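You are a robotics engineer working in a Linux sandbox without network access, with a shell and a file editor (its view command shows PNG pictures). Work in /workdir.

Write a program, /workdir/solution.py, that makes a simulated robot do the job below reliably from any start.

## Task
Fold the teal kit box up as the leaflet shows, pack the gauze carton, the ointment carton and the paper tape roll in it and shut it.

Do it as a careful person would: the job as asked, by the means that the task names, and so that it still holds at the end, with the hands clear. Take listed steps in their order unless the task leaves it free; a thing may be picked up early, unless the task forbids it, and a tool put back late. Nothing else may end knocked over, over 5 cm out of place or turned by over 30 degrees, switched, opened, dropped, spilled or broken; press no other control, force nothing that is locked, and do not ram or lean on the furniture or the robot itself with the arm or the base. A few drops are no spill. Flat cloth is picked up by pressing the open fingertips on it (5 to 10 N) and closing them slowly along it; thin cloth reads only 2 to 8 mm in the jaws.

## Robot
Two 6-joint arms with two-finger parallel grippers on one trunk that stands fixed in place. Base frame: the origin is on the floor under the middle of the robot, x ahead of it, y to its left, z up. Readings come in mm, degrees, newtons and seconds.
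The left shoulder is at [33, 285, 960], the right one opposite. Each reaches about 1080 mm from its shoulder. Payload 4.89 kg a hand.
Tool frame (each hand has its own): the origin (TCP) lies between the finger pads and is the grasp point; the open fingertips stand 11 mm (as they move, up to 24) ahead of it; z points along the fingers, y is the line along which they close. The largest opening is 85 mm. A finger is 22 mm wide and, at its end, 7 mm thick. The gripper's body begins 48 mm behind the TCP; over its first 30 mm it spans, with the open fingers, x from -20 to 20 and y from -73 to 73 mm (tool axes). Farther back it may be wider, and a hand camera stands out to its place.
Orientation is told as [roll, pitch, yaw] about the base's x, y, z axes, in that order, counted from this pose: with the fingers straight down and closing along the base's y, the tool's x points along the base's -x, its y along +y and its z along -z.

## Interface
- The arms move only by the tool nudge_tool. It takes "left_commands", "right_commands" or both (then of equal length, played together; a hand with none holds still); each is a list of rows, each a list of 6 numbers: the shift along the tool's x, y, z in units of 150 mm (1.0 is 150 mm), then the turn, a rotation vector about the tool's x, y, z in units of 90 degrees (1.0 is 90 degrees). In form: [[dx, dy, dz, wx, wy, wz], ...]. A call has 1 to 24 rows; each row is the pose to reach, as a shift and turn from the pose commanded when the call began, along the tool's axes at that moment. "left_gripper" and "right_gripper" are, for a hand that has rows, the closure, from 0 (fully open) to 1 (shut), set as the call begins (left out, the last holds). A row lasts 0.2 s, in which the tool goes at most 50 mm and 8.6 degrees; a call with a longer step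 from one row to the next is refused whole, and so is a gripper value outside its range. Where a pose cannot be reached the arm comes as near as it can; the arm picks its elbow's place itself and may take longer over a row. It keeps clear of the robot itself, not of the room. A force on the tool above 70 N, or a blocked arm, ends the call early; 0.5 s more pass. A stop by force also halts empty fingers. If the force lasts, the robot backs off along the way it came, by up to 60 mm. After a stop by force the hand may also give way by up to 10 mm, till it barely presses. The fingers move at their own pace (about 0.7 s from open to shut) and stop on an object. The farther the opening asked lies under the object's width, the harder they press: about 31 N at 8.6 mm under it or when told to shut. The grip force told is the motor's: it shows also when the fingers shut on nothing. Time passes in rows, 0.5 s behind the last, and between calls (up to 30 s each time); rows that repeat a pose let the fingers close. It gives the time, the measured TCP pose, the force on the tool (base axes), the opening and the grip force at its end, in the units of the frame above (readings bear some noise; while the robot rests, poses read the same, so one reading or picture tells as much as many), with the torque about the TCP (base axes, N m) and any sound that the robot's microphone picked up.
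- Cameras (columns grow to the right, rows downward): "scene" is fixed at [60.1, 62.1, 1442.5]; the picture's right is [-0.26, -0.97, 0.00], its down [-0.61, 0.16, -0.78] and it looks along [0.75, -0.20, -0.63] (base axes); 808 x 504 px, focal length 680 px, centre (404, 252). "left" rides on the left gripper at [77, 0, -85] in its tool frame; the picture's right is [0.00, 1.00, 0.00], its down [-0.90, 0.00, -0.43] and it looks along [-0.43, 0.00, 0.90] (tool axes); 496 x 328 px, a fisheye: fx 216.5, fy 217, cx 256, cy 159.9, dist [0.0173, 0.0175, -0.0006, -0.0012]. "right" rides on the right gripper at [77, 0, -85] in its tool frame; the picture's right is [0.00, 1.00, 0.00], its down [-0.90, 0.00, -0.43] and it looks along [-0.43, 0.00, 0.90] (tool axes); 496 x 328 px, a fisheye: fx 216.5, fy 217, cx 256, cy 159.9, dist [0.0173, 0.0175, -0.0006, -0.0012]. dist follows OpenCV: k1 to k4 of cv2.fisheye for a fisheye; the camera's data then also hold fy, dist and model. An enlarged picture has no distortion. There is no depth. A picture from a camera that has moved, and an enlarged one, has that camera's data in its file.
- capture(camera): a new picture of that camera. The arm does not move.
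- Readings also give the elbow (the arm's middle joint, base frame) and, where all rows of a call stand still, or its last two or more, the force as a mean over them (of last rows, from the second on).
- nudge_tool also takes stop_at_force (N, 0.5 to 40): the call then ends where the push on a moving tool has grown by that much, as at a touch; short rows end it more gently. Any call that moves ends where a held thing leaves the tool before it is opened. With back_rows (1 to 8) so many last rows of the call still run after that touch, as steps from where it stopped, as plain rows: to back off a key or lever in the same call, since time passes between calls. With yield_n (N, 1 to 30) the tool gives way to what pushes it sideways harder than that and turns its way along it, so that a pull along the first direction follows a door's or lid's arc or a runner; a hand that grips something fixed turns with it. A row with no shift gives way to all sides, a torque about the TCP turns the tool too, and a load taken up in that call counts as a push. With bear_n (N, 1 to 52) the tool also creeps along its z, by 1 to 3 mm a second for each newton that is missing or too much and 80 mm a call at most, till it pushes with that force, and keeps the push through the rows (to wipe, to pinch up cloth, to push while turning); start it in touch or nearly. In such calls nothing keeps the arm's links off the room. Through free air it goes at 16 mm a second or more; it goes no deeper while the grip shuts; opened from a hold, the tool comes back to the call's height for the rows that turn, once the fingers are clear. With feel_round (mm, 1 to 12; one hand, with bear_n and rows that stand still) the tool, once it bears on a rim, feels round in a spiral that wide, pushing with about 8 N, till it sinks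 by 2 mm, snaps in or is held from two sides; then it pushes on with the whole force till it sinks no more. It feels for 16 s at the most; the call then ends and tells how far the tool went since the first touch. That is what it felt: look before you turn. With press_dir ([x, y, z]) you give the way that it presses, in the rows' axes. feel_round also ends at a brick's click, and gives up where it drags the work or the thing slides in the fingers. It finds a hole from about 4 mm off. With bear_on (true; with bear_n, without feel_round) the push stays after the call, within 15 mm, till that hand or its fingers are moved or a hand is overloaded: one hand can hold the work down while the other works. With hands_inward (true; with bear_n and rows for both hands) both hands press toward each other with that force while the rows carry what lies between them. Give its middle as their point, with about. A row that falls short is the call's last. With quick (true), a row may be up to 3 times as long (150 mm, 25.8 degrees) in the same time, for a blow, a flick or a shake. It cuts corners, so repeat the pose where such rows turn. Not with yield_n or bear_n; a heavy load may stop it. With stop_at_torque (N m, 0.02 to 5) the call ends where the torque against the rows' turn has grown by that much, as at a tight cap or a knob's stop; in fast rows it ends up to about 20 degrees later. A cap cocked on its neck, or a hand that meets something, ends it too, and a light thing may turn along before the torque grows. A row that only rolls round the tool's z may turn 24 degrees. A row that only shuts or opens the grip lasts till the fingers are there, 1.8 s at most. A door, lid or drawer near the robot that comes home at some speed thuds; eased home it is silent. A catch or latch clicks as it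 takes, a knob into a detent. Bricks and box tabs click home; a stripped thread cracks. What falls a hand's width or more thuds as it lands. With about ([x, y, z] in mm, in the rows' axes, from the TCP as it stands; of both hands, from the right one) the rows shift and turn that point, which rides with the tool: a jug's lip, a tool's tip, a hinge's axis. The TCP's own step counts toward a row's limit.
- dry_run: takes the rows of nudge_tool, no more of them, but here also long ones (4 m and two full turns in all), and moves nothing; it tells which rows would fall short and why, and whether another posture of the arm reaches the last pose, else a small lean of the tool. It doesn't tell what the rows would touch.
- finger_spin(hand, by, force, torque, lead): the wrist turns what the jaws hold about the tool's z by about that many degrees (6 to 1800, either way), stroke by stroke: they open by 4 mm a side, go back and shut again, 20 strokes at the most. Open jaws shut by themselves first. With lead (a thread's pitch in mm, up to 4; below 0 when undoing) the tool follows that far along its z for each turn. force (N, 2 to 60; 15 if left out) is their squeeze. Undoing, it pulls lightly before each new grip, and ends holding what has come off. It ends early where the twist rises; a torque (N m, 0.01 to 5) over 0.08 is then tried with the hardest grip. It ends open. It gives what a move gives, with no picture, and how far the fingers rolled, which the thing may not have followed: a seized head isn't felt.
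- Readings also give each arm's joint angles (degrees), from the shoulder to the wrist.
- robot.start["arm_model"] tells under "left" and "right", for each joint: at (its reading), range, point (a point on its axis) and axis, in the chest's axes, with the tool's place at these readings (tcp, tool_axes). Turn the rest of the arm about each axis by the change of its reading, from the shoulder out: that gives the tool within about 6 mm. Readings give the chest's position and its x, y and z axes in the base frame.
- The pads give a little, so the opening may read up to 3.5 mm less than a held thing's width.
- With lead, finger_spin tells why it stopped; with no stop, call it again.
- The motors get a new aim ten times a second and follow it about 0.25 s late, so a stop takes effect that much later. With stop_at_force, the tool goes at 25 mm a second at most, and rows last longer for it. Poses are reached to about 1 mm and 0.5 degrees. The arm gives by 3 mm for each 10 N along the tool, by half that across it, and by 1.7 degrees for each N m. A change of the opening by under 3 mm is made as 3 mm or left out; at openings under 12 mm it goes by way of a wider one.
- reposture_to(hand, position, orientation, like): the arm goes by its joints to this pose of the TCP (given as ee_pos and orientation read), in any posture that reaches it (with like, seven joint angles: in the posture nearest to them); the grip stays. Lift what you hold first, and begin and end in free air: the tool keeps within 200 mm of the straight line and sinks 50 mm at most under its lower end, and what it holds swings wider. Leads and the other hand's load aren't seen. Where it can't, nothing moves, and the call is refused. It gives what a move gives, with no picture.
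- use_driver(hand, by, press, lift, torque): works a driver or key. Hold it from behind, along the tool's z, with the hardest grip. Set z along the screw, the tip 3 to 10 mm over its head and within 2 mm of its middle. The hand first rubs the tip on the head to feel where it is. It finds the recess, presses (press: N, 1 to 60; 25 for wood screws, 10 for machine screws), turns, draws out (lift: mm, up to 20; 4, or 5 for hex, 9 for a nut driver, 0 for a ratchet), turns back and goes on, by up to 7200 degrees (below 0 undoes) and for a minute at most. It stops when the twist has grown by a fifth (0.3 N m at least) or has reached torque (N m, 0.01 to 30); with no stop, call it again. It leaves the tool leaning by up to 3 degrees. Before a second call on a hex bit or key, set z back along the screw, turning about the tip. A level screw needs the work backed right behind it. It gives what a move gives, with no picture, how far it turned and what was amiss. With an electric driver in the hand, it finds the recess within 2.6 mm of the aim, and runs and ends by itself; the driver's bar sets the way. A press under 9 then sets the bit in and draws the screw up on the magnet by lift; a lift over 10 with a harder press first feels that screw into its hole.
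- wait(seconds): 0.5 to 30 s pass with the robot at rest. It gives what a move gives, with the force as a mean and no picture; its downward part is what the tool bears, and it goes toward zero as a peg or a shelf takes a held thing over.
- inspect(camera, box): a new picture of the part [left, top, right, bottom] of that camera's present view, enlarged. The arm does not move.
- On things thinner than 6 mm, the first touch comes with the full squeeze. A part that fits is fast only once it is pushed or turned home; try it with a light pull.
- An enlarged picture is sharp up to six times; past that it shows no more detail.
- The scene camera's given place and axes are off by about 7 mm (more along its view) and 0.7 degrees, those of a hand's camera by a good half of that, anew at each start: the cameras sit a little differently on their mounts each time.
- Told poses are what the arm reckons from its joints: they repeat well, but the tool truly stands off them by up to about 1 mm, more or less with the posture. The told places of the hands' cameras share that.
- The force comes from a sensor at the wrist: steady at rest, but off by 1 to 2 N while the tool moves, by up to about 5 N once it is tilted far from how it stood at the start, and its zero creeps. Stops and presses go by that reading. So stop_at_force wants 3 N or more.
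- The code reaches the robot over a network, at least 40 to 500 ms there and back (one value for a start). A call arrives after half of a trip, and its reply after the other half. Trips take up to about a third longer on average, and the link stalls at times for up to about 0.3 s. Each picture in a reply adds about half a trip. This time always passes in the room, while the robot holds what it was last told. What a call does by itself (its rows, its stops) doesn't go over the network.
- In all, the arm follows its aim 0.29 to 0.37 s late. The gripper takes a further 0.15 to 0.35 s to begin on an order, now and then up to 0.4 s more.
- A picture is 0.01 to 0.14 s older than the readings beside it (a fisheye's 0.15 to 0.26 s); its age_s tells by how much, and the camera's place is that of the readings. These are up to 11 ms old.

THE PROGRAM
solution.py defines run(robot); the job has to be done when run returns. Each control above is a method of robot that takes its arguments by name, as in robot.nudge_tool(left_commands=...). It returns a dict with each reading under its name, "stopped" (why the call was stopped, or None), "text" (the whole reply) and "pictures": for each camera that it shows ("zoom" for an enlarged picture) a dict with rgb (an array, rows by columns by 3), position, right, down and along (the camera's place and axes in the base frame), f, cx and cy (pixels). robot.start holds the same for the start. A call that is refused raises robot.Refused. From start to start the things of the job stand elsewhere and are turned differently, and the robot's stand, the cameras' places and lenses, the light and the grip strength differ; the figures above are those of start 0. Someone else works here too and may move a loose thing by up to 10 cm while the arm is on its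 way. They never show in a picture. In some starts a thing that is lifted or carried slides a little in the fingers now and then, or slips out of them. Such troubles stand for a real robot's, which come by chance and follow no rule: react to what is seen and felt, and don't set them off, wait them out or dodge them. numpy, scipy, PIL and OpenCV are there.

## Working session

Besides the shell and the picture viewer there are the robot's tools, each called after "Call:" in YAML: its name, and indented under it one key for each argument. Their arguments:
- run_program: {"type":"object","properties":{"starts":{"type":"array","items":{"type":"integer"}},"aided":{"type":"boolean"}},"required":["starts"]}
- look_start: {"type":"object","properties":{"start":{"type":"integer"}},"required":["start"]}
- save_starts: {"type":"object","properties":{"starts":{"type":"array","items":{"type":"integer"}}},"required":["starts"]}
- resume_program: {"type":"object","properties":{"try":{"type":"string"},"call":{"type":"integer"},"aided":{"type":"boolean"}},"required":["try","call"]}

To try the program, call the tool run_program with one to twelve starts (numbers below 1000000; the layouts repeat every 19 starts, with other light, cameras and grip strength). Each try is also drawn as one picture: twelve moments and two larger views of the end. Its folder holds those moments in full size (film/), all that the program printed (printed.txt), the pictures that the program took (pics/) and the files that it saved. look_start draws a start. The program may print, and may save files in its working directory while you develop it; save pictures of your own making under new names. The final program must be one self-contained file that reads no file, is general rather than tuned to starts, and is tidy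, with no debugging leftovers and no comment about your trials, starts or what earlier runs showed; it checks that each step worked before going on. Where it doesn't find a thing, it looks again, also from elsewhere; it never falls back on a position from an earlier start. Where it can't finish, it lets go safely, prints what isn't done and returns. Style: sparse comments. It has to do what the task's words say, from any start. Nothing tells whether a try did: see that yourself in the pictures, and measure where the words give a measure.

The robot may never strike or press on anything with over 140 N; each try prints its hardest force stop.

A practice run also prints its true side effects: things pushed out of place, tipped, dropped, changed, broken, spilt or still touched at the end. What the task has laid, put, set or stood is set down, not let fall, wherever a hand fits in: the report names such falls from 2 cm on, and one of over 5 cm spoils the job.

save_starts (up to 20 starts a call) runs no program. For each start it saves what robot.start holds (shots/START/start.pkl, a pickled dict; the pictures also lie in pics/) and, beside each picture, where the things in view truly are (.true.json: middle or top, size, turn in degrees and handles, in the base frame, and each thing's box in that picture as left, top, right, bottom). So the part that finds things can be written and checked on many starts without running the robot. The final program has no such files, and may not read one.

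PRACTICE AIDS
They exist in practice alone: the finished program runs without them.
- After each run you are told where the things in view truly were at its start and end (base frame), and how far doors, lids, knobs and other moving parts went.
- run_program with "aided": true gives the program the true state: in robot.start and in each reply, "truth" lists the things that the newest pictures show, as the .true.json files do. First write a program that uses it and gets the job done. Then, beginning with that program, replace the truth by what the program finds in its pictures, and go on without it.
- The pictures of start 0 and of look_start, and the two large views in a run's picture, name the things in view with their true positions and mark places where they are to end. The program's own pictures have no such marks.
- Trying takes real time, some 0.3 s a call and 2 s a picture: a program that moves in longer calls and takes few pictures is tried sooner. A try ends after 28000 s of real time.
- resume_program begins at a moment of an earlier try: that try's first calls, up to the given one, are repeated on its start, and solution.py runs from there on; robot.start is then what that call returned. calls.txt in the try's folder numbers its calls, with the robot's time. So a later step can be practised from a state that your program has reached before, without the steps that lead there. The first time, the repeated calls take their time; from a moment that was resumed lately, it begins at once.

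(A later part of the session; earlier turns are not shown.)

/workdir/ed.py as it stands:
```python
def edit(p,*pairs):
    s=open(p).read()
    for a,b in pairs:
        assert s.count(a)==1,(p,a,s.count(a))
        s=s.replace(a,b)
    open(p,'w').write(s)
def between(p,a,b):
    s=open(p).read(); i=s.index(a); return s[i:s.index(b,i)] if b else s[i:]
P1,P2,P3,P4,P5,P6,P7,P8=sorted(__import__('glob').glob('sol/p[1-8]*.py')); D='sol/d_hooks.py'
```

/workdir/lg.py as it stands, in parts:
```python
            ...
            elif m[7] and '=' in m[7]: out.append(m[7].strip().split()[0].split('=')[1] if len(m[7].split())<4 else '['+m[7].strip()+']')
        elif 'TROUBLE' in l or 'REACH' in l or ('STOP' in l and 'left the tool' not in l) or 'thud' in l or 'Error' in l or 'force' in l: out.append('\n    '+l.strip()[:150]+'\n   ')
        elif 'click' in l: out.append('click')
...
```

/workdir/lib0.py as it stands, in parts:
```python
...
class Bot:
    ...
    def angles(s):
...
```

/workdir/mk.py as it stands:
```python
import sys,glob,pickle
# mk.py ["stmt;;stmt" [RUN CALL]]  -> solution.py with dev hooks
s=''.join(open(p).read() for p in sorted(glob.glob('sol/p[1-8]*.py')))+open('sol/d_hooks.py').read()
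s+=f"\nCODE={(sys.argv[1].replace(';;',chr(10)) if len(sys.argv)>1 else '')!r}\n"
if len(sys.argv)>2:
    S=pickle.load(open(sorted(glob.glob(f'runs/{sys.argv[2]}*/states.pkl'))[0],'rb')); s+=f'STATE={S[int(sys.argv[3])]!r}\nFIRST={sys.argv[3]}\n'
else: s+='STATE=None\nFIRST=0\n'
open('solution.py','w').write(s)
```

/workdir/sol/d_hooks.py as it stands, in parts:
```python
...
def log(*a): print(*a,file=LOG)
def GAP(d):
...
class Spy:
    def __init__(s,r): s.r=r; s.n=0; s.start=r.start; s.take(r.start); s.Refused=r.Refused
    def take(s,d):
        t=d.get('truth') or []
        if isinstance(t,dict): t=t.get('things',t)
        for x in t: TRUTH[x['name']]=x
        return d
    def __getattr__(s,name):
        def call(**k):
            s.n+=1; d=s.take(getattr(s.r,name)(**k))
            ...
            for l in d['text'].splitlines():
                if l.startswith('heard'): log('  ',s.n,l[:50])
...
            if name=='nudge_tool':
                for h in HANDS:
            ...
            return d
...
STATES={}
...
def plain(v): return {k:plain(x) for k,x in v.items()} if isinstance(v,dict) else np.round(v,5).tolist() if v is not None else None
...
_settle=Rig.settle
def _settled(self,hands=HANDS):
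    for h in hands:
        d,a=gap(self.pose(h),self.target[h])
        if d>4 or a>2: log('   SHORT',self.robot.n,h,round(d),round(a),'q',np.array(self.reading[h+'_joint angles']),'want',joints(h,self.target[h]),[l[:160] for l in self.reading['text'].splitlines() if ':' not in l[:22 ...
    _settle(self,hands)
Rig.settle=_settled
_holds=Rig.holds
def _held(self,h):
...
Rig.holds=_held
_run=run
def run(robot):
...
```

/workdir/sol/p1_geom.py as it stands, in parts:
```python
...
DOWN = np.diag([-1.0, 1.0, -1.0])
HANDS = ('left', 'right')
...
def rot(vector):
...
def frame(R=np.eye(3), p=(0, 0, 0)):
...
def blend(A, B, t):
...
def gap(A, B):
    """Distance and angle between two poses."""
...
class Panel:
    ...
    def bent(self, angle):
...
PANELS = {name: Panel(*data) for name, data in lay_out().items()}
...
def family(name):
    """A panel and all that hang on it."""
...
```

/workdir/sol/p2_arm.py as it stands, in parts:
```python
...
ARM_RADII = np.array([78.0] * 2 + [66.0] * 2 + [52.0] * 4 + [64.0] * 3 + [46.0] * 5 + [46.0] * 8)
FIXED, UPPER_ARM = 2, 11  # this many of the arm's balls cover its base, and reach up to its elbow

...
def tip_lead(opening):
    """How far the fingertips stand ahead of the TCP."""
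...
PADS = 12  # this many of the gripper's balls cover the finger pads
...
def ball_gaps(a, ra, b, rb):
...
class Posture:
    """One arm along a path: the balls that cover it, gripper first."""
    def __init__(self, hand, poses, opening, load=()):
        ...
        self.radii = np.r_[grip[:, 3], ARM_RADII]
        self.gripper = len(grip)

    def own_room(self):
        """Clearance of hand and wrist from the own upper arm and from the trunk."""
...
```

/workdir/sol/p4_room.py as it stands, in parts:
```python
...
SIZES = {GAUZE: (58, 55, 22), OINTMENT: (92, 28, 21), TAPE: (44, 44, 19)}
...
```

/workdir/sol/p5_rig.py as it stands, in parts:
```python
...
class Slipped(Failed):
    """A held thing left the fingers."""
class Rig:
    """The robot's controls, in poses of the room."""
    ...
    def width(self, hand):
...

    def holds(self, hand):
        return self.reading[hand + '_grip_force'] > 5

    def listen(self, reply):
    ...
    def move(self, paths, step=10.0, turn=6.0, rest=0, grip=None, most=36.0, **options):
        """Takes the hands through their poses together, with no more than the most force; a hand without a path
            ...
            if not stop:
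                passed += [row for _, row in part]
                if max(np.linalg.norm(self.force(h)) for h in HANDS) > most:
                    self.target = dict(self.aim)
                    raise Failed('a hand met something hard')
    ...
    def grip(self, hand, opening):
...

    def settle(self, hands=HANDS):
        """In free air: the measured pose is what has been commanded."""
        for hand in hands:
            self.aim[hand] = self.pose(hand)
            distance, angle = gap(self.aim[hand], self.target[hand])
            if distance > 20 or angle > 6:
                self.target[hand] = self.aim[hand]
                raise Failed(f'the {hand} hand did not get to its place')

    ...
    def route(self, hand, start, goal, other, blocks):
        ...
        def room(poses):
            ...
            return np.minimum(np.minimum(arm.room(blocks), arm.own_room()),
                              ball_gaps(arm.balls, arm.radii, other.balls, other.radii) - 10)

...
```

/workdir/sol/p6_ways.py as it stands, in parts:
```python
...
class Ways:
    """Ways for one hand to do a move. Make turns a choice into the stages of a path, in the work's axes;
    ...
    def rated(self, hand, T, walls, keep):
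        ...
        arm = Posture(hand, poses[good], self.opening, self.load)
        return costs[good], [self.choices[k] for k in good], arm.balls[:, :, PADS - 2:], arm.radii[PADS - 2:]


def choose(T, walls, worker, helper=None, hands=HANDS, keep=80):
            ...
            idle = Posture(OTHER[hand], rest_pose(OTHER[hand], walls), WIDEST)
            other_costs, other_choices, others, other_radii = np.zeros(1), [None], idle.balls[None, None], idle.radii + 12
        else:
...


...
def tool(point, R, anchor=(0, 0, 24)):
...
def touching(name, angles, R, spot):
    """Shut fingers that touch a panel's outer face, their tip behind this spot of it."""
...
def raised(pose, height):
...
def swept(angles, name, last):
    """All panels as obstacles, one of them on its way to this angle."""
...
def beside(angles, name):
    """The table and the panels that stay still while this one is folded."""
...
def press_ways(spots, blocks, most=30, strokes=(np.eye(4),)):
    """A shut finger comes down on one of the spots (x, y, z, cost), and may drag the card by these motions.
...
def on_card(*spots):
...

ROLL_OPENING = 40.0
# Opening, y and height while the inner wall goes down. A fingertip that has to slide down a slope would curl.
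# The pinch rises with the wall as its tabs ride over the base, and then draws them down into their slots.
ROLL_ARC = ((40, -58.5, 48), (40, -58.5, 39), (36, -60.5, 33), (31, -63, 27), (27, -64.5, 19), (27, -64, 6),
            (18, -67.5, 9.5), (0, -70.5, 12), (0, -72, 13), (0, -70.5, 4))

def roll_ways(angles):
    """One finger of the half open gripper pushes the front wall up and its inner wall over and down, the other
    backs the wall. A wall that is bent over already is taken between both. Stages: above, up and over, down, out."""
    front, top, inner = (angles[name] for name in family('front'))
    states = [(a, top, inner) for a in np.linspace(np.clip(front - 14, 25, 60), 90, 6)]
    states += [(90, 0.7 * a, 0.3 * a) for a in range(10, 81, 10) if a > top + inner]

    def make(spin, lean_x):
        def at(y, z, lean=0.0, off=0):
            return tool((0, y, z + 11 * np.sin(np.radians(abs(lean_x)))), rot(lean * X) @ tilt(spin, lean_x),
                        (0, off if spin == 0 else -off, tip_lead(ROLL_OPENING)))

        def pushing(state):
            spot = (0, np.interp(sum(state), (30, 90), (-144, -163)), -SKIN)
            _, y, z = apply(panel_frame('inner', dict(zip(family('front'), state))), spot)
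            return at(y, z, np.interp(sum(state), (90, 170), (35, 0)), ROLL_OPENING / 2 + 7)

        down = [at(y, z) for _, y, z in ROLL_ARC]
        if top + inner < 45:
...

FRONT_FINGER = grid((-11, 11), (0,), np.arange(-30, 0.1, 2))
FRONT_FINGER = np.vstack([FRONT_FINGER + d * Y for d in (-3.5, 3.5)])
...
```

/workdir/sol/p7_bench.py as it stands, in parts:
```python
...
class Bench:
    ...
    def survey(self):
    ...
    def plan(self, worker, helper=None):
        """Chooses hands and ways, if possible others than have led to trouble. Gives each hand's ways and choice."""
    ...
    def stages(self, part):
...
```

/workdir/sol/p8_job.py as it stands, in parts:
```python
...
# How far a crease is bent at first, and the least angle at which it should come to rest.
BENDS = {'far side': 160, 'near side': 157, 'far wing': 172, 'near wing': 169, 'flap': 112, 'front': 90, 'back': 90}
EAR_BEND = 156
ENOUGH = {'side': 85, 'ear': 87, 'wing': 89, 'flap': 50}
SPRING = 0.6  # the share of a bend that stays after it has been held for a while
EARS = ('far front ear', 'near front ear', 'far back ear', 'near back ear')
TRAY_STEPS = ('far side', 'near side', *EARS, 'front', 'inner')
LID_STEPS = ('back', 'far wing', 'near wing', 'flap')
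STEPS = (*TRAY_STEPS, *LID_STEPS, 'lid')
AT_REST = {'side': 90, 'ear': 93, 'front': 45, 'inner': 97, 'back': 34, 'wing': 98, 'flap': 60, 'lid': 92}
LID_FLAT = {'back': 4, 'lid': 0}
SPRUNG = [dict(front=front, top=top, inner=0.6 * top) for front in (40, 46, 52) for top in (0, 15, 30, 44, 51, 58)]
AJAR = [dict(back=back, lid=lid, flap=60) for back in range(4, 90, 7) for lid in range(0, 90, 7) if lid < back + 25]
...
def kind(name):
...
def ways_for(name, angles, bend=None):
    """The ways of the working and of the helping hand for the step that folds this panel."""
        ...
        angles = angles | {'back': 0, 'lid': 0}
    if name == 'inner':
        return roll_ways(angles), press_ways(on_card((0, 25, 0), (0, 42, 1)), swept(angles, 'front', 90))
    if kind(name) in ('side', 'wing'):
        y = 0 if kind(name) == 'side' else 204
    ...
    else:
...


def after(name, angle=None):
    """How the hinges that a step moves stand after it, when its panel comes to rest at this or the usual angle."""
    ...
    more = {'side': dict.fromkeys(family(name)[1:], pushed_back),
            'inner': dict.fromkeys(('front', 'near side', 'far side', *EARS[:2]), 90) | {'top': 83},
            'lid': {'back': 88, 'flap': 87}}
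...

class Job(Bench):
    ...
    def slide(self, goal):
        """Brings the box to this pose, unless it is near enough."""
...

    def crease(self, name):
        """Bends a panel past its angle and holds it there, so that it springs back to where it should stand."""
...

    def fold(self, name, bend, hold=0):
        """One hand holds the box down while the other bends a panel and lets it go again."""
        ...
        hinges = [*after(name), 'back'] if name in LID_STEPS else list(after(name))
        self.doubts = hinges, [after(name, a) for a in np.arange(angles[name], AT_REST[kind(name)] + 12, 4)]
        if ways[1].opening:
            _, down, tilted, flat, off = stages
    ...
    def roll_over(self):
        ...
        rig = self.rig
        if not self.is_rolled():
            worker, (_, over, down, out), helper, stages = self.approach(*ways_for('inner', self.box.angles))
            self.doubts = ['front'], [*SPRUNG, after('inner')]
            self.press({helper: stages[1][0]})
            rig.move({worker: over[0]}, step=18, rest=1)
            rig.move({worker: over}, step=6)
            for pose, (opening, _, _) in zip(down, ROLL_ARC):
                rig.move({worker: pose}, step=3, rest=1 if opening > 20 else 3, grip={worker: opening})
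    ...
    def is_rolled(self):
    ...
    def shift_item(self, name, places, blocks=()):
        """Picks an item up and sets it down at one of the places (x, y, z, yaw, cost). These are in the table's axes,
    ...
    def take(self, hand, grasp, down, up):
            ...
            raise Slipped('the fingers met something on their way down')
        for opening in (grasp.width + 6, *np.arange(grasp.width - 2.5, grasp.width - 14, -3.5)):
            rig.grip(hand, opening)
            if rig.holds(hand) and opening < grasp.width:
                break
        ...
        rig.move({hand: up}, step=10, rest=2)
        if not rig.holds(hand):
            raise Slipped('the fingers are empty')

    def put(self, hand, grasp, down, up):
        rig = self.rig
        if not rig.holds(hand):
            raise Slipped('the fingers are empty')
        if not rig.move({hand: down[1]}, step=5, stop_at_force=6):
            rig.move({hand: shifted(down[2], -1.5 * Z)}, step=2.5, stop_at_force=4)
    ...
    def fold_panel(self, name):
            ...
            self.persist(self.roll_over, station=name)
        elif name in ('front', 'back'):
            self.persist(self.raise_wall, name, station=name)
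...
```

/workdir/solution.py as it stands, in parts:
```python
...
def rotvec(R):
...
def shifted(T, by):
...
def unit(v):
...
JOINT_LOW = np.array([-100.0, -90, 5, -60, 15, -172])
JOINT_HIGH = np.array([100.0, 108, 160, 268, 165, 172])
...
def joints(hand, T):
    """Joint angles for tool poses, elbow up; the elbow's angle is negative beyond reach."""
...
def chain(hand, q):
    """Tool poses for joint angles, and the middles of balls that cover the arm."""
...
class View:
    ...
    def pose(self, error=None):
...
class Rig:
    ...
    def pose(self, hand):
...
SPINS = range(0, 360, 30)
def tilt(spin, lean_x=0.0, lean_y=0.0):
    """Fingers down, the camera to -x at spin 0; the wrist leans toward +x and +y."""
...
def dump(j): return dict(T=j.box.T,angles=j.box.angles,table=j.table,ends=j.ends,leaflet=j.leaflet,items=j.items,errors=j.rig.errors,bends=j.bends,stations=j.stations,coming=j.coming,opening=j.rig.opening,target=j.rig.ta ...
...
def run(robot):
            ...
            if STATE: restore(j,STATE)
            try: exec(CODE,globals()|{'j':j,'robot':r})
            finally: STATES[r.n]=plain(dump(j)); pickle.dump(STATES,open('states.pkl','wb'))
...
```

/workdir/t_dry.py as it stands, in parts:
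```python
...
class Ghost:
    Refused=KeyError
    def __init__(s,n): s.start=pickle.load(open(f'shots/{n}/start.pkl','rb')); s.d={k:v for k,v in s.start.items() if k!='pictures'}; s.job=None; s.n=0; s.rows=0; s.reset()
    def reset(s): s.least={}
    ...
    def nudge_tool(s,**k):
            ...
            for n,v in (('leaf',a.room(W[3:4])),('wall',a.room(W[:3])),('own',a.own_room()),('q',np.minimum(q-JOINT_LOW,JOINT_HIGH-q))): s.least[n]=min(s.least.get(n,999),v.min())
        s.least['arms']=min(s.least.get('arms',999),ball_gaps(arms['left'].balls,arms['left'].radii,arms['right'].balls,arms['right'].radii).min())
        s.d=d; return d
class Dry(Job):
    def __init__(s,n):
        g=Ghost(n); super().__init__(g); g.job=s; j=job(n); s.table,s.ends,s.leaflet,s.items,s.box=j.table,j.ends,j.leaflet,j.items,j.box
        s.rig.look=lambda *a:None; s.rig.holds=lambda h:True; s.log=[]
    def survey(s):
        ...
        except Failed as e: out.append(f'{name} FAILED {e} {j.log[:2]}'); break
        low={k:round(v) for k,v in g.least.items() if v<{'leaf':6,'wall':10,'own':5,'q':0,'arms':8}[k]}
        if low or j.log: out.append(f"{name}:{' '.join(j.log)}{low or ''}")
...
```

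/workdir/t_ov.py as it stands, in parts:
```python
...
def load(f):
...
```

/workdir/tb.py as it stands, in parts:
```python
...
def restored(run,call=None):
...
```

```bash
cd /workdir
python - <<'E'
from ed import *
edit(D,("""                if l.startswith('heard'): log('  ',s.n,l[:50])
""","""                if l.startswith('heard'): log('  ',s.n,l[:50])
                if 'out of reach' in l: log('  REACH',s.n,l[:10],l[l.index(':'):][:200],GAP(d))
"""),("class Spy:","""def GAP(d):
    A=[Posture(h,frame(Rotation.from_euler('xyz',d[h+'_orientation'],degrees=True).as_matrix()@DOWN,d[h+'_ee_pos']),min(85,d[h+'_grip_width'])) for h in HANDS]
    G=np.linalg.norm(A[0].balls[:,None]-A[1].balls,axis=-1)-A[0].radii[:,None]-A[1].radii; i,k=np.unravel_index(G.argmin(),G.shape)
    return f'gap {G.min():.0f} {i-A[0].gripper},{k-A[1].gripper} own {A[0].own_room():.0f} {A[1].own_room():.0f}'
class Spy:"""))
edit('lg.py',("elif 'TROUBLE' in l or","elif 'TROUBLE' in l or 'REACH' in l or"))
E
python - <<'E'
exec(open('tb.py').read())
def gp(P,o):
    A=[Posture(h,P[h],o[h]) for h in HANDS]
    G=np.linalg.norm(A[0].balls[:,None]-A[1].balls,axis=-1)-A[0].radii[:,None]-A[1].radii; i,k=np.unravel_index(G.argmin(),G.shape)
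    return round(G.min()),i-A[0].gripper,k-A[1].gripper
j=restored('047_start37',286); print(gp(j.rig.target,j.rig.opening))
for run,c in (('047_start37',237),('043_start2',282),('043_start2',311),('043_start12',298)):
    j=restored(run,c); ps=j.plan(*ways_for('inner',j.box.angles)); S=[j.stages(p) for p in ps]; print(run,[(p[0],p[2]) for p in ps])
    for H in (S[1][0][0],S[1][1][0]):
        print([gp({ps[0][0]:P,ps[1][0]:H},{ps[0][0]:40,ps[1][0]:0}) for P in np.concatenate(S[0])[::3]].__repr__().replace('np.int64',''))
E
grep -c . runs/047_start37/printed.txt; ls runs/047_start37 | head -20 | tr '\n' ' '
```

```text
(39, np.int64(7), np.int64(20))
047_start37 [('left', (180, -20)), ('right', (0, 42, 2.8, 270, np.float64(0.0), np.float64(30.0)))]
[(39, (7), (20)), (50, (7), (20)), (77, (7), (20)), (96, (-26), (-26)), (75, (-10), (-12)), (42, (-6), (-12)), (33, (-6), (-26)), (32, (18), (-1)), (35, (18), (-1)), (56, (-6), (-1))]
[(88, (7), (20)), (102, (6), (20)), (128, (6), (20)), (97, (-11), (-1)), (64, (-7), (-1)), (32, (-6), (-1)), (35, (-6), (-1)), (51, (-6), (-1)), (54, (-6), (-1)), (45, (-6), (-1))]
043_start2 [('right', (180, 20)), ('left', (0, 42, 2.8, 300, np.float64(0.0), np.float64(30.0)))]
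[(52, (6), (20)), (117, (6), (20)), (113, (6), (20)), (96, (-32), (-29)), (73, (-20), (-19)), (43, (-20), (-18)), (33, (-32), (-18)), (34, (-32), (-18)), (40, (-32), (-18)), (56, (-20), (-18))]
[(39, (6), (20)), (97, (6), (20)), (93, (6), (20)), (100, (-1), (-15)), (66, (-1), (-14)), (35, (-1), (-18)), (37, (-1), (-18)), (51, (-20), (-19)), (56, (-1), (-18)), (48, (-1), (-14))]
043_start2 [('right', (0, 10)), ('left', (0, 42, 2.8, 300, np.float64(0.0), np.float64(30.0)))]
[(52, (6), (20)), (105, (-32), (-26)), (83, (-32), (-26)), (31, (-32), (-6)), (30, (-32), (-6)), (36, (-32), (-6)), (35, (-32), (-6))]
[(32, (6), (20)), (91, (6), (20)), (88, (-20), (-26)), (34, (-1), (-10)), (47, (-1), (-10)), (54, (-19), (-6)), (52, (-19), (-6))]
043_start12 [('right', (0, 0)), ('left', (0, 25, 2.8, 300, np.float64(0.0), np.float64(30.0)))]
[(39, (6), (20)), (103, (6), (20)), (102, (7), (20)), (80, (-32), (-26)), (51, (-19), (-6)), (19, (-20), (-6)), (14, (-32), (-10)), (15, (-32), (-10)), (21, (-32), (-10)), (30, (-19), (-6))]
[(25, (6), (20)), (82, (6), (20)), (75, (7), (20)), (73, (8), (20)), (53, (-1), (-10)), (20, (-1), (-10)), (24, (-1), (-10)), (26, (-19), (-6)), (34, (-19), (-6)), (35, (-1), (-10))]
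1
calls.txt film film.png log.txt pics printed.txt solution.py states.pkl v037.pkl v043.pkl v055.pkl v058.pkl v065.pkl v073.pkl v078.pkl v086.pkl v094.pkl v106.pkl v114.pkl v121.pkl 
```

```bash
cd /workdir && cat > exp/cal.txt <<'E'
rng=np.random.default_rng(1); rig=j.rig; out=[]
def rnd():
    return frame(tilt(rng.choice(SPINS),*rng.uniform(-40,40,2)),[rng.uniform(430,850),rng.uniform(-330,330),rng.uniform(770,900)])
def ok(h,P):
    q=joints(h,P); return ((q>JOINT_LOW+3)&(q<JOINT_HIGH-3)).all() and Posture(h,P,85).own_room().min()>15
def pair(P):
    A=[Posture(h,P[h],85) for h in HANDS]; D=A[0].balls[:,None]-A[1].balls
    G=np.linalg.norm(D,axis=-1)-A[0].radii[:,None]-A[1].radii; i,k=np.unravel_index(G.argmin(),G.shape); return G.min(),unit(D[i,k]),i-A[0].gripper,k-A[1].gripper
while len(out)<260:
    P={h:rnd() for h in HANDS}
    if not all(ok(h,P[h]) for h in HANDS): continue
    g,d,i,k=pair(P)
    if not 75<g<120 or (max(i,k)<0 and rng.random()<.6): continue
    m=HANDS[rng.integers(2)]; d=d*(1 if m=='right' else -1)
    R={h:chain(h,np.linspace(joints(h,rig.pose(h)),joints(h,P[h]),7)[1:])[0] for h in HANDS}
    if min(pair({h:R[h][n] for h in HANDS})[0] for n in range(6))<70: continue
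    R={h:np.concatenate([R[h],[shifted(P[h],d*7*(n+1)*(h==m)) for n in range(18)]]) for h in HANDS}
    if not ok(m,R[m][6:]) or pair({h:R[h][-1] for h in HANDS})[0]>25: continue
    C={h+'_commands':[[*(S[:3,3]/150),*(rotvec(S[:3,:3])/90)] for S in np.linalg.inv(rig.pose(h))@R[h]] for h in HANDS}
    try: out.append((R,m,robot.r.dry_run(**C)['text']))
    except robot.Refused as e: log('ref',str(e)[:200]); out.append(None)
pickle.dump(out,open('cal.pkl','wb'))
E
python mk.py "$(cat exp/cal.txt)" && sed -i 's/try: exec(CODE,globals()|{/try: exec(CODE,globals()|{/' solution.py && echo ok
```

```text
ok
```

Call:
run_program:
  starts: [0]
  aided: true

```text
start 0: the program ran to its end; ended at 48 s after 261 calls; force stops 0; side effects: none; picture: runs/049_start0/film.png
truly, at the start (base frame, mm): teal kit box middle [728.0, -20.0, 741.0], turned -131.0 degrees; gauze carton middle [924.0, -357.0, 751.0], turned -38.0 degrees; teal kit box inside top [730.0, -21.0, 743.0], turned -131.0 degrees; ointment carton middle [1105.0, -297.0, 750.0], turned 153.0 degrees; paper tape roll middle [734.0, 243.0, 749.0], turned -72.0 degrees; teal kit box inner wall middle [613.0, 79.0, 741.0], turned to 0.0 degrees (shut 90.0, open 0.0); teal kit box left front ear middle [728.0, 132.0, 741.0], turned to -0.0 degrees (shut 90.0, open 0.0); teal kit box wall top middle [633.0, 62.0, 741.0], turned to -0.0 degrees (shut 90.0, open 0.0); teal kit box front wall middle [654.0, 44.0, 741.0], turned to -0.0 degrees (shut 90.0, open 0.0); teal kit box right back ear middle [727.0, -172.0, 741.0], turned to 0.0 degrees (shut 90.0, open 0.0); teal kit box right lid wing middle [807.0, -227.0, 741.0], turned to 0.0 degrees (shut 90.0, open 0.0); teal kit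 box left side middle [804.0, 67.0, 741.0], turned to 0.0 degrees (shut 90.0, open 0.0); teal kit box right side middle [653.0, -108.0, 741.0], turned to 0.0 degrees (shut 90.0, open 0.0); teal kit box right front ear middle [577.0, -43.0, 741.0], turned to -0.0 degrees (shut 90.0, open 0.0); teal kit box back wall middle [803.0, -84.0, 741.0], turned to -0.0 degrees (shut 90.0, open 0.0); teal kit box lid middle [873.0, -145.0, 741.0], turned to 0.0 degrees (shut 90.0, open 0.0)
truly, at the end (base frame, mm): teal kit box middle [728.0, -20.0, 741.0], turned -131.0 degrees; gauze carton middle [924.0, -357.0, 751.0], turned -38.0 degrees; teal kit box inside top [730.0, -21.0, 743.0], turned -131.0 degrees; ointment carton middle [1105.0, -297.0, 750.0], turned 153.0 degrees; paper tape roll middle [734.0, 243.0, 749.0], turned -72.0 degrees; teal kit box inner wall middle [613.0, 79.0, 741.0], turned to 0.0 degrees (shut 90.0, open 0.0); teal kit box left front ear middle [728.0, 132.0, 741.0], turned to -0.0 degrees (shut 90.0, open 0.0); teal kit box wall top middle [633.0, 62.0, 741.0], turned to -0.0 degrees (shut 90.0, open 0.0); teal kit box front wall middle [654.0, 44.0, 741.0], turned to -0.0 degrees (shut 90.0, open 0.0); teal kit box right back ear middle [727.0, -172.0, 741.0], turned to 0.0 degrees (shut 90.0, open 0.0); teal kit box right lid wing middle [807.0, -227.0, 741.0], turned to 0.0 degrees (shut 90.0, open 0.0); teal kit box left side middle [804.0, 67.0, 741.0], turned to 0.0 degrees (shut 90.0, open 0.0); teal kit box right side middle [653.0, -108.0, 741.0], turned to 0.0 degrees (shut 90.0, open 0.0); teal kit box right front ear middle [577.0, -43.0, 741.0], turned to -0.0 degrees (shut 90.0, open 0.0); teal kit box back wall middle [803.0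, -84.0, 741.0], turned to -0.0 degrees (shut 90.0, open 0.0); teal kit box lid middle [873.0, -145.0, 741.0], turned to 0.0 degrees (shut 90.0, open 0.0)
truly, parts that move: teal kit box inner wall turns from 90 (shut) to 0 (open) degrees: 0 at the start, 0 to 0 on the way, 0 at the end; teal kit box left front ear turns from 90 (shut) to 0 (open) degrees: -0 at the start, -0 to -0 on the way, -0 at the end; teal kit box wall top turns from 90 (shut) to 0 (open) degrees: -0 at the start, -0 to -0 on the way, -0 at the end; teal kit box front wall turns from 90 (shut) to 0 (open) degrees: -0 at the start, -0 to -0 on the way, -0 at the end; teal kit box right back ear turns from 90 (shut) to 0 (open) degrees: 0 at the start, 0 to 0 on the way, 0 at the end; teal kit box right lid wing turns from 90 (shut) to 0 (open) degrees: 0 at the start, 0 to 0 on the way, 0 at the end; teal kit box left side turns from 90 (shut) to 0 (open) degrees: 0 at the start, 0 to 0 on the way, 0 at the end; teal kit box right side turns from 90 (shut) to 0 (open) degrees: 0 at the start, 0 to 0 on the way, 0 at the end
                           ~~~~^^^
  File "solution.py", line 2209, in dump
    def dump(j): return dict(T=j.box.T,angles=j.box.angles,table=j.table,ends=j.ends,leaflet=j.leaflet,items=j.items,errors=j.rig.errors,bends=j.bends,stations=j.stations,coming=j.coming,opening=j.rig.opening,target=j.rig.target)
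                               ^^^^^^^
AttributeError: 'NoneType' object has no attribute 'T'
```

```bash
cd /workdir && head -c 600 runs/049*/log.txt; python - <<'E'
import pickle,glob
o=pickle.load(open(glob.glob('runs/049*/cal.pkl')[0],'rb')); print(len(o),sum(x is None for x in o))
for x in o[:3]:
    if x: print(x[1],x[2][:900],'\n--')
E
```

```text
Traceback (most recent call last):
  File "solution.py", line 2246, in run
    finally: STATES[r.n]=plain(dump(j)); pickle.dump(STATES,open('states.pkl','wb'))
                               ~~~~^^^
  File "solution.py", line 2209, in dump
    def dump(j): return dict(T=j.box.T,angles=j.box.angles,table=j.table,ends=j.ends,leaflet=j.leaflet,items=j.items,errors=j.rig.errors,bends=j.bends,stations=j.stations,coming=j.coming,opening=j.rig.opening,target=j.rig.target)
                               ^^^^^^^
AttributeError: 'NoneType' object has no attribute 'T'

# 0 end {'front': 0, 'top': 0, 'inn260 0
right right hand would fall short: row 23, 24 (row 23: the arm would meet the other arm; short by 9.0 mm and 0.0 degrees; another posture of the arm reaches the last pose) 
--
left every row is in reach 
--
left every row is in reach 
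--
```

```bash
cd /workdir && cat > t_cal.py <<'E'
exec(open('tb.py').read())
import collections
o=pickle.load(open(glob.glob('runs/049*/cal.pkl')[0],'rb'))
def grp(i): return 'grip' if i<0 else 'base' if i<4 else 'upper' if i<8 else 'elbow' if i<11 else 'fore' if i<16 else 'w1' if i<18 else 'w2' if i<20 else 'w3'
def gaps(P):
    A=[Posture(h,P[h],85) for h in HANDS]; G=np.linalg.norm(A[0].balls[:,None]-A[1].balls,axis=-1)-A[0].radii[:,None]-A[1].radii; return G,A[0].gripper
res=collections.defaultdict(list); free=collections.defaultdict(list); why=collections.Counter(); S=[]
for R,m,t in o:
    f=re.search(r'\(row (\d+): ([^;]*); short by ([\d.]+)',t)
    if f and ('other arm' not in f[2] or int(f[1])<7): why[f[2]+str(int(f[1])<7)]+=1; continue
    k=int(f[1])-1 if f else 23
    P={h:R[h][k] for h in HANDS}
    if f: P[m]=blend(R[m][k],R[m][k-1],min(float(f[3])/7,1.5))
    G,g=gaps(P); i,j=np.unravel_index(G.argmin(),G.shape); key=tuple(sorted((grp(i-g),grp(j-g))))
    (res if f else free)[key].append(round(G.min())); S.append((bool(f),P))
print(why)
for k in sorted(set(res)|set(free)): print(k,'stop',sorted(res[k]),'free',sorted(free[k])[:12])
pickle.dump(S,open('/tmp/cal.pkl','wb'))
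E
python t_cal.py
```

```text
Counter({'joint 6 at its end (1 is at the shoulder)True': 32})
('elbow', 'grip') stop [14, 22, 32] free []
('elbow', 'w2') stop [12, 35] free []
('elbow', 'w3') stop [14, 20, 21, 22, 31, 31, 32, 33, 33, 40, 41, 44, 45, 49, 51] free []
('grip', 'grip') stop [-34, -13] free [-51, -51, -50, -49, -47, -46, -45, -41, -41, -41, -38, -37]
('grip', 'w2') stop [-23, -19, -19, -18, -18, -15, -11, -10, -10, -9, -9, -7, -7, -3, 0, 10] free [-28, -6, 8]
('grip', 'w3') stop [-26, -24, -17, -17, -16, -14, -14, -12, -12, -11, -10, -9, -9, -8, -8, -8, -7, -7, -6, -6, -6, -6, -6, -5, -5, -4, -4, -4, -3, -3, -2, -2, -1, 0, 1] free [-40, -23, -22, -21, -18, -13, -12, -12, -10]
('upper', 'w3') stop [-1, 1, 30, 34, 35, 40, 40] free []
('w2', 'w3') stop [-23, -10, -10, -9, -9, -9, -8, -8, -8, -7, -6, -6, -6, -6, -5, -5, -5, -4, -4, -4, -4, -4, -3, -3, -2, -1, -1, -1, -1, -1, 1, 5, 6, 7] free [-10, -9, -7, -6, -6, -3, -2, -1, 0, 1, 2, 3]
('w3', 'w3') stop [-9, -6, -6, -5, -4, -2, -1, -1, 0, 1, 1, 3, 6, 6, 7] free []
```

```bash
cd /workdir && cat > t_cal2.py <<'E'
exec(open('t_cal.py').read().split('res=')[0])
S=pickle.load(open('/tmp/cal.pkl','rb'))
for f,P in S:
    G,g=gaps(P); U=slice(g+2,g+11)
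    a=np.minimum(G[U].min(1),G[:,U].min(0))
    rest=np.r_[:g,g+11:len(G)]; b=G[np.ix_(rest,rest)].min()
    if a.min()<62 and (b>12 or not f): print('stop' if f else 'FREE',a.round().astype(int),round(b))
E
python t_cal2.py
```

```text
stop [396 363 303 231 159  89  20  73 135] 126
stop [296 260 206 143  90  45  31  70 124] 129
stop [365 343 288 224 160  86  12  61 108] 70
stop [269 242 196 139  91  56  49 101 161] 102
stop [253 222 168  98  44  30  53  96 150] 169
stop [358 332 276 200 127  68  32  78 136] 139
stop [225 228 183 121  62  35  45  88 141] 153
stop [357 316 265 196 128  71  31  94 151] 142
stop [354 317 263 199 134  75  33  86 148] 147
stop [356 343 289 217 148  83  14  64 124] 112
stop [307 282 224 151  88  49  41  86 142] 114
stop [279 244 205 150 103  64  40  99 163] 169
stop [283 251 199 132  72  40  44  79 129] 150
stop [278 245 191 121  64  40  52 100 158] 159
stop [340 317 262 193 132  77  22  74 136] 127
stop [271 227 183 136  89  55  51 107 169] 106
stop [342 305 254 188 120  66  32  92 125] 104
stop [298 275 213 139  77  41  35  50  87] 73
stop [306 302 237 162  97  57  21  66 104] 119
stop [344 307 254 192 137  77  33  87 149] 124
stop [226 190 147  98  51  34  54  98 153] 162
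stop [182 153  95  30   1  36  90 123 170] 193
stop [171 135  91  39  -1  23  75  89 124] 141
stop [328 296 242 168 104  62  45 101 163] 129
stop [285 239 195 143  89  51  44 106 172] 188
stop [393 380 313 231 153  81  14  57 113] 115
stop [364 356 289 209 133  68  22  50 101] 104
```

```bash
cd /workdir && python - <<'E'
from ed import *
edit(P2,("""FIXED, UPPER_ARM =""","""SHYNESS = np.r_[[0] * 4, 5, 5, 20, 52, 32, [0] * 9, [2] * 6]  # the robot keeps the other arm that much farther off
FIXED, UPPER_ARM ="""),
("""        self.gripper = len(grip)
""","""        self.shy_radii = np.r_[grip[:, 3], ARM_RADII + SHYNESS]
        self.gripper = len(grip)
"""))
edit(P5,("ball_gaps(arm.balls, arm.radii, other.balls, other.radii) - 10)","ball_gaps(arm.balls, arm.shy_radii, other.balls, other.shy_radii) - 10)"),
("""                passed += [row for _, row in part]
""","""                passed += [row for _, row in part]
                self.settle([h for h in HANDS if f'{h} hand out of reach' in self.reading['text']])
"""),
("""        \"\"\"In free air: the measured pose is what has been commanded.\"\"\"""","""        \"\"\"In free air, or where an arm has fallen short, the measured pose is what counts as commanded.\"\"\""""),
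("""            if distance > 20 or angle > 6:
                self.target[hand] = self.aim[hand]
""","""            if distance > 15 or angle > 6:
                self.target = dict(self.aim)
"""),
("""    def settle(self, hands=HANDS):""","""    def settle(self, hands):"""),
("""            self.aim[hand] = self.pose(hand)
            distance, angle = gap(self.aim[hand], self.target[hand])
""","""            distance, angle = gap(self.aim[hand], self.pose(hand))
            self.aim[hand] = self.pose(hand)
"""),
("""    def holds(self, hand):
        return self.reading[hand + '_grip_force'] > 5
""","""    def squeeze(self, hand):
        return self.reading[hand + '_grip_force']
"""),
("""    def settle(self""","""    def check_grip(self, hand):
        \"\"\"A light grip may read as none, so the fingers close further before they count as empty.\"\"\"
        if self.squeeze(hand) < 4:
            self.grip(hand, self.opening[hand] - 4)
            self.trail.pop()
        if self.squeeze(hand) < 4:
            raise Slipped('the fingers are empty')

    def settle(self"""))
edit(P6,("arm.balls[:, :, PADS - 2:], arm.radii[PADS - 2:]","arm.balls[:, :, PADS - 2:], arm.shy_radii[PADS - 2:]"),
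("idle.balls[None, None], idle.radii + 12","idle.balls[None, None], idle.shy_radii + 12"),
(between(P6,"def roll_ways(angles)","FRONT_FINGER = grid"),'''def roll_ways(angles):
    """The half open gripper takes the bent wall between its fingers. One sets it upright and backs it, the other
    brings the inner wall down. Stages: above, upright, down, out."""
    def make(spin, lean_x):
        def at(y, z, lean=0.0, off=0):
            return tool((0, y, z + 11 * np.sin(np.radians(abs(lean_x)))), rot(lean * X) @ tilt(spin, lean_x),
                        (0, off if spin == 0 else -off, tip_lead(ROLL_OPENING)))

        upright = [PANELS['front'].bent(a - 90) @ at(-77, 42, np.clip(a - 42, 0, 24), -ROLL_OPENING / 2)
                   for a in np.linspace(min(angles['front'], 60), 90, 6)]
        outside = shifted(upright[0], -40 * upright[0][:3, 2])
        return [raised(outside, 130)], [outside, *upright], [at(y, z) for _, y, z in ROLL_ARC], [at(-69, 7), at(-69, 90)]

    choices = [(spin, lean, abs(lean) / 4) for spin in (0, 180) for lean in (-20, -10, 0, 10, 20)]
    return Ways(make, choices, beside(angles, 'front'), opening=ROLL_OPENING)


'''),
("ROLL_ARC = ((40, -58.5, 48), ","ROLL_ARC = ((40, -57.5, 42), "),
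("ROLL_OPENING = 40.0\n",'''def top_ways(angles):
    """A shut finger pushes the front wall up and bends its upper part over the ears. Stages as for a side."""
    front, top, inner = (angles[name] for name in family('front'))
    states = [(a, top, inner) for a in np.linspace(front - 14, 90, 6)]
    states += [(90, a, a / 8) for a in range(12, 97, 12) if a > top] + [(90, 97, 25)]

    def make(spin, lean_x, lean_y):
        def at(state):
            spot = np.interp(sum(state), (45, 90), (-152, -161)) * Y
            return touching('inner', dict(zip(family('front'), state)), tilt(spin, lean_x, lean_y), spot)

        start, back = at(states[0]), [at(state) for state in ((90, 80, 10), (75, 60, 10), (45, 50, 5))]
        outside = shifted(start, -35 * Y)
        return [raised(outside, 115)], [outside], [start], [at(s) for s in states[1:]], back, [raised(back[-1], 115)]

    choices = [(spin, lean_x, lean_y, abs(lean_x) / 8 + abs(lean_y + 20) / 10)
               for spin in SPINS for lean_x in (-20, -10, 0, 10, 20) for lean_y in (-30, -20, -10)]
    return Ways(make, choices, beside(angles, 'front'))


ROLL_OPENING = 40.0
'''))
edit(P8,("'flap': 112, 'front': 90, 'back': 90}","'flap': 112, 'front': 90, 'top': 97, 'back': 90}"),
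("ENOUGH = {'side': 85, 'ear': 87, 'wing': 89, 'flap': 50}","ENOUGH = {'side': 84, 'ear': 87, 'front': 35, 'top': 35, 'back': 20, 'wing': 89, 'flap': 50}"),
("*EARS, 'front', 'inner')","*EARS, 'front', 'top', 'inner')"),
("'front': 45, 'inner': 97","'front': 45, 'top': 58, 'inner': 97"),
(between(P8,"SPRUNG = ","AJAR = "),"""SPRUNG = [dict(front=front, top=top, inner=share * top)
          for front in (0, 15, 28, 40, 46, 52) for top in (0, 20, 40, 58, 75) for share in (0.1, 0.5, 0.9)]
"""),
("""    if name == 'inner':
        return roll_ways(angles), press_ways(on_card((0, 25, 0), (0, 42, 1)), swept(angles, 'front', 90))
""","""    if name in ('top', 'inner'):
        holding = press_ways(on_card((0, 25, 0), (0, 42, 1)), swept(angles | {'top': 80}, 'front', 90))
        return top_ways(angles) if name == 'top' else roll_ways(angles), holding
"""),
("""            'inner': dict.fromkeys(('front',""","""            'top': {'front': 52, 'inner': 14},
            'inner': dict.fromkeys(('front',"""),
(between(P8,"    def crease(self","    def fold(self"),'''    def stands(self, name):
        return self.box.angles[name] >= ENOUGH[kind(name)]

    def crease(self, name):
        """Bends a panel past its angle and holds it there, so that it springs back to where it should stand."""
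        if not self.stands(name):
            self.fold(name, self.bends[name], hold=10)
            missing = AT_REST[kind(name)] - self.box.angles[name]
            if 0 < missing < 20:
                self.bends[name] = min(self.bends[name] + min(missing / SPRING, 8), 174)
        return self.stands(name)

    def raise_wall(self, name):
        if not self.stands(name):
            self.fold(name, self.bends[name])
        return self.stands(name)

'''),
("""        self.doubts = hinges, [after(name, a) for a in np.arange(angles[name], AT_REST[kind(name)] + 12, 4)]
""","""        guesses = [after(name, a) for a in np.arange(angles[name], AT_REST[kind(name)] + 12, 4)]
        self.doubts = hinges, SPRUNG if name in family('front') else guesses
"""),
("""        if not self.is_rolled():
            worker, (_, over, down, out)""","""        if not (self.stands('front') and self.stands('top')):
            self.fold_panel('front')
            self.fold_panel('top')
            self.slide(self.stations['inner'])
        if not self.is_rolled():
            worker, (_, upright, down, out)"""),
("""            rig.move({worker: over[0]}, step=18, rest=1)
            rig.move({worker: over}, step=6)
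""","""            rig.move({worker: upright[0]}, step=18, rest=1)
            rig.move({worker: upright}, step=6)
"""),
("        elif name in ('front', 'back'):","        elif name in ('front', 'top', 'back'):"),
("""np.arange(grasp.width - 2.5, grasp.width - 14, -3.5)):
            rig.grip(hand, opening)
            if rig.holds(hand) and opening < grasp.width:""","""np.arange(grasp.width - 3, grasp.width - 14, -3)):
            rig.grip(hand, opening)
            if rig.squeeze(hand) > 7 and opening < grasp.width:"""),
("""        if not rig.holds(hand):
            raise Slipped('the fingers are empty')

    def put(self, hand, grasp, down, up):
        rig = self.rig
        if not rig.holds(hand):
            raise Slipped('the fingers are empty')
""","""        rig.check_grip(hand)

    def put(self, hand, grasp, down, up):
        rig = self.rig
        rig.check_grip(hand)
"""))
edit(D,(between(D,"_holds=Rig.holds","_run=run"),"""_check=Rig.check_grip
def _checked(self,h):
    log('   holds',self.robot.n,round(self.opening[h],1),self.width(h),self.squeeze(h)); return _check(self,h)
Rig.check_grip=_checked
"""),("def _settled(self,hands=HANDS):","def _settled(self,hands):"),("d,a=gap(self.pose(h),self.target[h])","d,a=gap(self.pose(h),self.aim[h])"),
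(",[l[:160] for l in self.reading['text'].splitlines() if ':' not in l[:22] or 'short' in l])",")"),
("            finally: STATES[r.n]=plain(dump(j));","            finally: STATES[r.n]=j.box and plain(dump(j));"))
edit('t_dry.py',("s.rig.holds=lambda h:True","s.rig.squeeze=lambda h:10"),("arms['left'].radii,arms['right'].balls,arms['right'].radii","arms['left'].shy_radii,arms['right'].balls,arms['right'].shy_radii"),("'arms':8","'arms':3"),("s.d={k:v for k,v in s.start.items() if k!='pictures'}","s.d={k:v for k,v in s.start.items() if k!='pictures'}; s.d['text']=''"))
E
cat t_st.py | head -30; export OMP_NUM_THREADS=1; (python t_dry.py 2 6 12 & python t_dry.py 14 18 0; wait) 2>&1 | cut -c1-400
```

```text
exec(open('t_plan.py').read().split("def steps")[0])
def job(s):
    B,t,e,L,items=room(s); j=Job(Still(s)); j.table,j.ends,j.leaflet,j.items=t,e,L,items; j.box=Box(B); j.box=j.box.mirrored() if B[:3,0]@t[:3,0]<0 else j.box; return j
def moves():
    A=Box(np.eye(4)).angles; M={}
    for n in TRAY_STEPS+LID_STEPS+('lid',):
        M[n]=ways_for(n,A); A=after(n,A)
    return M
def short(n): return ''.join(w[0] for w in n.split()) if ' ' in n else n
if __name__=='__main__':
  M=moves()
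  only=os.environ.get('ONLY')
  for s in map(int,sys.argv[1:]):
    j=job(s); d=j.direction(j.box.T); print(s,f'at {j.along(j.box.T):.0f} d{d:.0f} ends',np.round(j.ends),'edge',j.table[:2,3].round(),round(heading(j.table[:3,1])))
    places=np.arange(round(j.ends[0]+100,-1),j.ends[1]-100,40.); print('     ',*[f'{u:4.0f}' for u in places])
    for n,m in M.items():
        if only and short(n) not in only.split(): continue
        r=[choose(j.station(u,d if n in TRAY_STEPS or os.environ.get('KEEP') else 1),j.walls()[:4],*m,keep=40) for u in places]
        print(f'{short(n):5}',*[f"{c[0]:3.0f}{c[1][0]}" if c[1] else '   -' for c in r])
14 calls 243 rows 2651 cpu 115 [-84, -84, -84, -84, -84, -84, -84] prep:views7; fw:{'wall': 2}
2 calls 271 rows 2996 cpu 119 [-55, -55, -55, -55, -55, -231, -231] prep:views7 moved p
18 calls 303 rows 3430 cpu 91 [-136, -136, -136, -136, -136, -312, -114] prep:views8 moved p; fw:{'wall': 3}
6 calls 256 rows 2786 cpu 109 [-107, -107, -107, -107, -107, -107, -107] prep:views7 moved p; fw:{'wall': 2}; flap:{'q': -1}
0 calls 256 rows 2883 cpu 88 [-107, -107, -107, -107, -107, -107, -107] prep:views8
12 calls 272 rows 3063 cpu 114 [-69, -69, -69, -69, -69, -333, -333] prep:views7; fs:{'wall': 7}; fw:{'wall': 6}
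```

```bash
cd /workdir
cat > exp/crush.txt <<'E'
j.survey(); rig=j.rig
def take(hand,grasp,down,up):
    rig.move({hand: down[:2]}, step=15, rest=1); rig.move({hand: down[2]}, step=5, stop_at_force=6)
    for o in (grasp.width+6,grasp.width-3,grasp.width-6,grasp.width-9,0):
        rig.grip(hand,o); log(grasp.name,grasp.width,o,rig.width(hand),rig.squeeze(hand))
    rig.load[hand]=grasp.load; rig.move({hand: up}, step=10, rest=2)
j.take=take
for n in SIZES:
    L=np.linalg.inv(j.table)@j.items[n]
    j.shift_item(n,[(L[0,3],L[1,3],0,y,0) for y in range(0,360,30)])
E
python mk.py "$(cat exp/crush.txt)" && echo ok
```

```text
ok
```

Call:
run_program:
  starts: [0]
  aided: true

```text
start 0: the program ran to its end; ended at 241 s after 110 calls; force stops 0; side effects: none; picture: runs/050_start0/film.png
truly, at the start (base frame, mm): teal kit box middle [728.0, -20.0, 741.0], turned -131.0 degrees; gauze carton middle [924.0, -357.0, 751.0], turned -38.0 degrees; teal kit box inside top [730.0, -21.0, 743.0], turned -131.0 degrees; ointment carton middle [1105.0, -297.0, 750.0], turned 153.0 degrees; paper tape roll middle [734.0, 243.0, 749.0], turned -72.0 degrees; teal kit box inner wall middle [613.0, 79.0, 741.0], turned to 0.0 degrees (shut 90.0, open 0.0); teal kit box left front ear middle [728.0, 132.0, 741.0], turned to -0.0 degrees (shut 90.0, open 0.0); teal kit box wall top middle [633.0, 62.0, 741.0], turned to -0.0 degrees (shut 90.0, open 0.0); teal kit box front wall middle [654.0, 44.0, 741.0], turned to -0.0 degrees (shut 90.0, open 0.0); teal kit box right back ear middle [727.0, -172.0, 741.0], turned to 0.0 degrees (shut 90.0, open 0.0); teal kit box right lid wing middle [807.0, -227.0, 741.0], turned to 0.0 degrees (shut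 90.0, open 0.0); teal kit box left side middle [804.0, 67.0, 741.0], turned to 0.0 degrees (shut 90.0, open 0.0); teal kit box right side middle [653.0, -108.0, 741.0], turned to 0.0 degrees (shut 90.0, open 0.0); teal kit box right front ear middle [577.0, -43.0, 741.0], turned to -0.0 degrees (shut 90.0, open 0.0); teal kit box back wall middle [803.0, -84.0, 741.0], turned to -0.0 degrees (shut 90.0, open 0.0); teal kit box lid middle [873.0, -145.0, 741.0], turned to 0.0 degrees (shut 90.0, open 0.0)
truly, at the end (base frame, mm): teal kit box middle [728.0, -20.0, 742.0], turned -131.0 degrees; gauze carton middle [926.0, -354.0, 751.0], turned 45.0 degrees; teal kit box inside top [730.0, -21.0, 743.0], turned -131.0 degrees; ointment carton middle [1104.0, -293.0, 750.0], turned 165.0 degrees; paper tape roll middle [734.0, 242.0, 749.0], turned 153.0 degrees; teal kit box left front ear middle [728.0, 132.0, 742.0], turned to 0.0 degrees (shut 90.0, open 0.0); teal kit box lid flap middle [940.0, -203.0, 741.0], turned to 0.0 degrees (shut 90.0, open 0.0); teal kit box left side middle [804.0, 67.0, 742.0], turned to 0.0 degrees (shut 90.0, open 0.0); teal kit box inner wall middle [613.0, 79.0, 741.0], turned to -0.0 degrees (shut 90.0, open 0.0); teal kit box wall top middle [633.0, 62.0, 741.0], turned to -0.0 degrees (shut 90.0, open 0.0); teal kit box front wall middle [654.0, 44.0, 741.0], turned to -0.0 degrees (shut 90.0, open 0.0); teal kit box lid middle [873.0, -145.0, 741.0], turned to -0.0 degrees (shut 90.0, open 0.0); teal kit box left lid wing middle [944.0, -67.0, 741.0], turned to 0.0 degrees (shut 90.0, open 0.0); teal kit box left back ear middle [878.0, 3.0, 742.0], turned to 0.0 degrees (shut 90.0, open 0.0); teal kit box right lid wing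 middle [807.0, -227.0, 741.0], turned to 0.0 degrees (shut 90.0, open 0.0); leaflet middle [1019.0, 102.0, 873.0], turned -44.0 degrees
truly, parts that move: teal kit box inner wall turns from 90 (shut) to 0 (open) degrees: 0 at the start, 0 to 0 on the way, -0 at the end; teal kit box left front ear turns from 90 (shut) to 0 (open) degrees: -0 at the start, -0 to -0 on the way, 0 at the end; teal kit box wall top turns from 90 (shut) to 0 (open) degrees: -0 at the start, -0 to -0 on the way, -0 at the end; teal kit box front wall turns from 90 (shut) to 0 (open) degrees: -0 at the start, -0 to -0 on the way, -0 at the end; teal kit box right back ear turns from 90 (shut) to 0 (open) degrees: 0 at the start, 0 to 0 on the way, 0 at the end; teal kit box right lid wing turns from 90 (shut) to 0 (open) degrees: 0 at the start, 0 to 0 on the way, 0 at the end; teal kit box left side turns from 90 (shut) to 0 (open) degrees: 0 at the start, 0 to 0 on the way, 0 at the end; teal kit box right side turns from 90 (shut) to 0 (open) degrees: 0 at the start, 0 to 0 on the way, 0 at the end
```

```bash
cd /workdir && grep -v "see\|plan" runs/050*/log.txt | cut -c1-140 | head -40
```

```text
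#31 shift_item gauze carton
 37 gauze box 127,368,-87 err [0.1 1.2] 0 z751
gauze carton 55 61 60.9 0.1
gauze carton 55 52 54.4 6.2
gauze carton 55 49 54.1 12.9
gauze carton 55 46 53.7 18.2
gauze carton 55 0 51.7 25.5
   holds 48 0 51.7 24.4
 58 gauze box 125,368,-2 err [-0.4 -1.3] 2 z751
#58 shift_item ointment carton
 66 ointm box -36,466,-79 err [-0.1  0.1] -3 z750
ointment carton 28 34 34.0 0.1
ointment carton 28 25 27.5 6.4
ointment carton 28 22 27.5 15.7
ointment carton 28 19 26.9 22.1
ointment carton 28 0 25.2 26.3
   holds 75 0 25.2 25.7
 85 ointm box -31,449,-63 err [-15.6   3.6] 1 z750
#85 shift_item paper tape roll
 90 paper box -204,-166,-49 err [-0.2 -0.6] -18 z749
paper tape roll 44 50 50.0 0.0
paper tape roll 44 41 42.8 17.0
paper tape roll 44 38 42.8 17.1
paper tape roll 44 35 42.8 24.5
paper tape roll 44 0 42.8 30.3
   holds 100 0 42.8 31.0
 110 paper box -202,-167,-4 err [-1.2 -0.6] -18 z749
# 110 end {'front': 0, 'top': 0, 'inner': 0, 'back': 0, 'lid': 0, 'flap': 0, 'ns': 0, 'nfe': 0, 'nbe': 0, 'nw': 0, 'fs': 0, 'ffe': 0, 'fbe':
```

```bash
cd /workdir && python - <<'E'
from ed import *
edit(P8,("np.arange(grasp.width - 3, grasp.width - 14, -3)):","np.arange(grasp.width - 5.5, grasp.width - 14, -3.5)):"))
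E
python mk.py && echo ok
```

```text
ok
```

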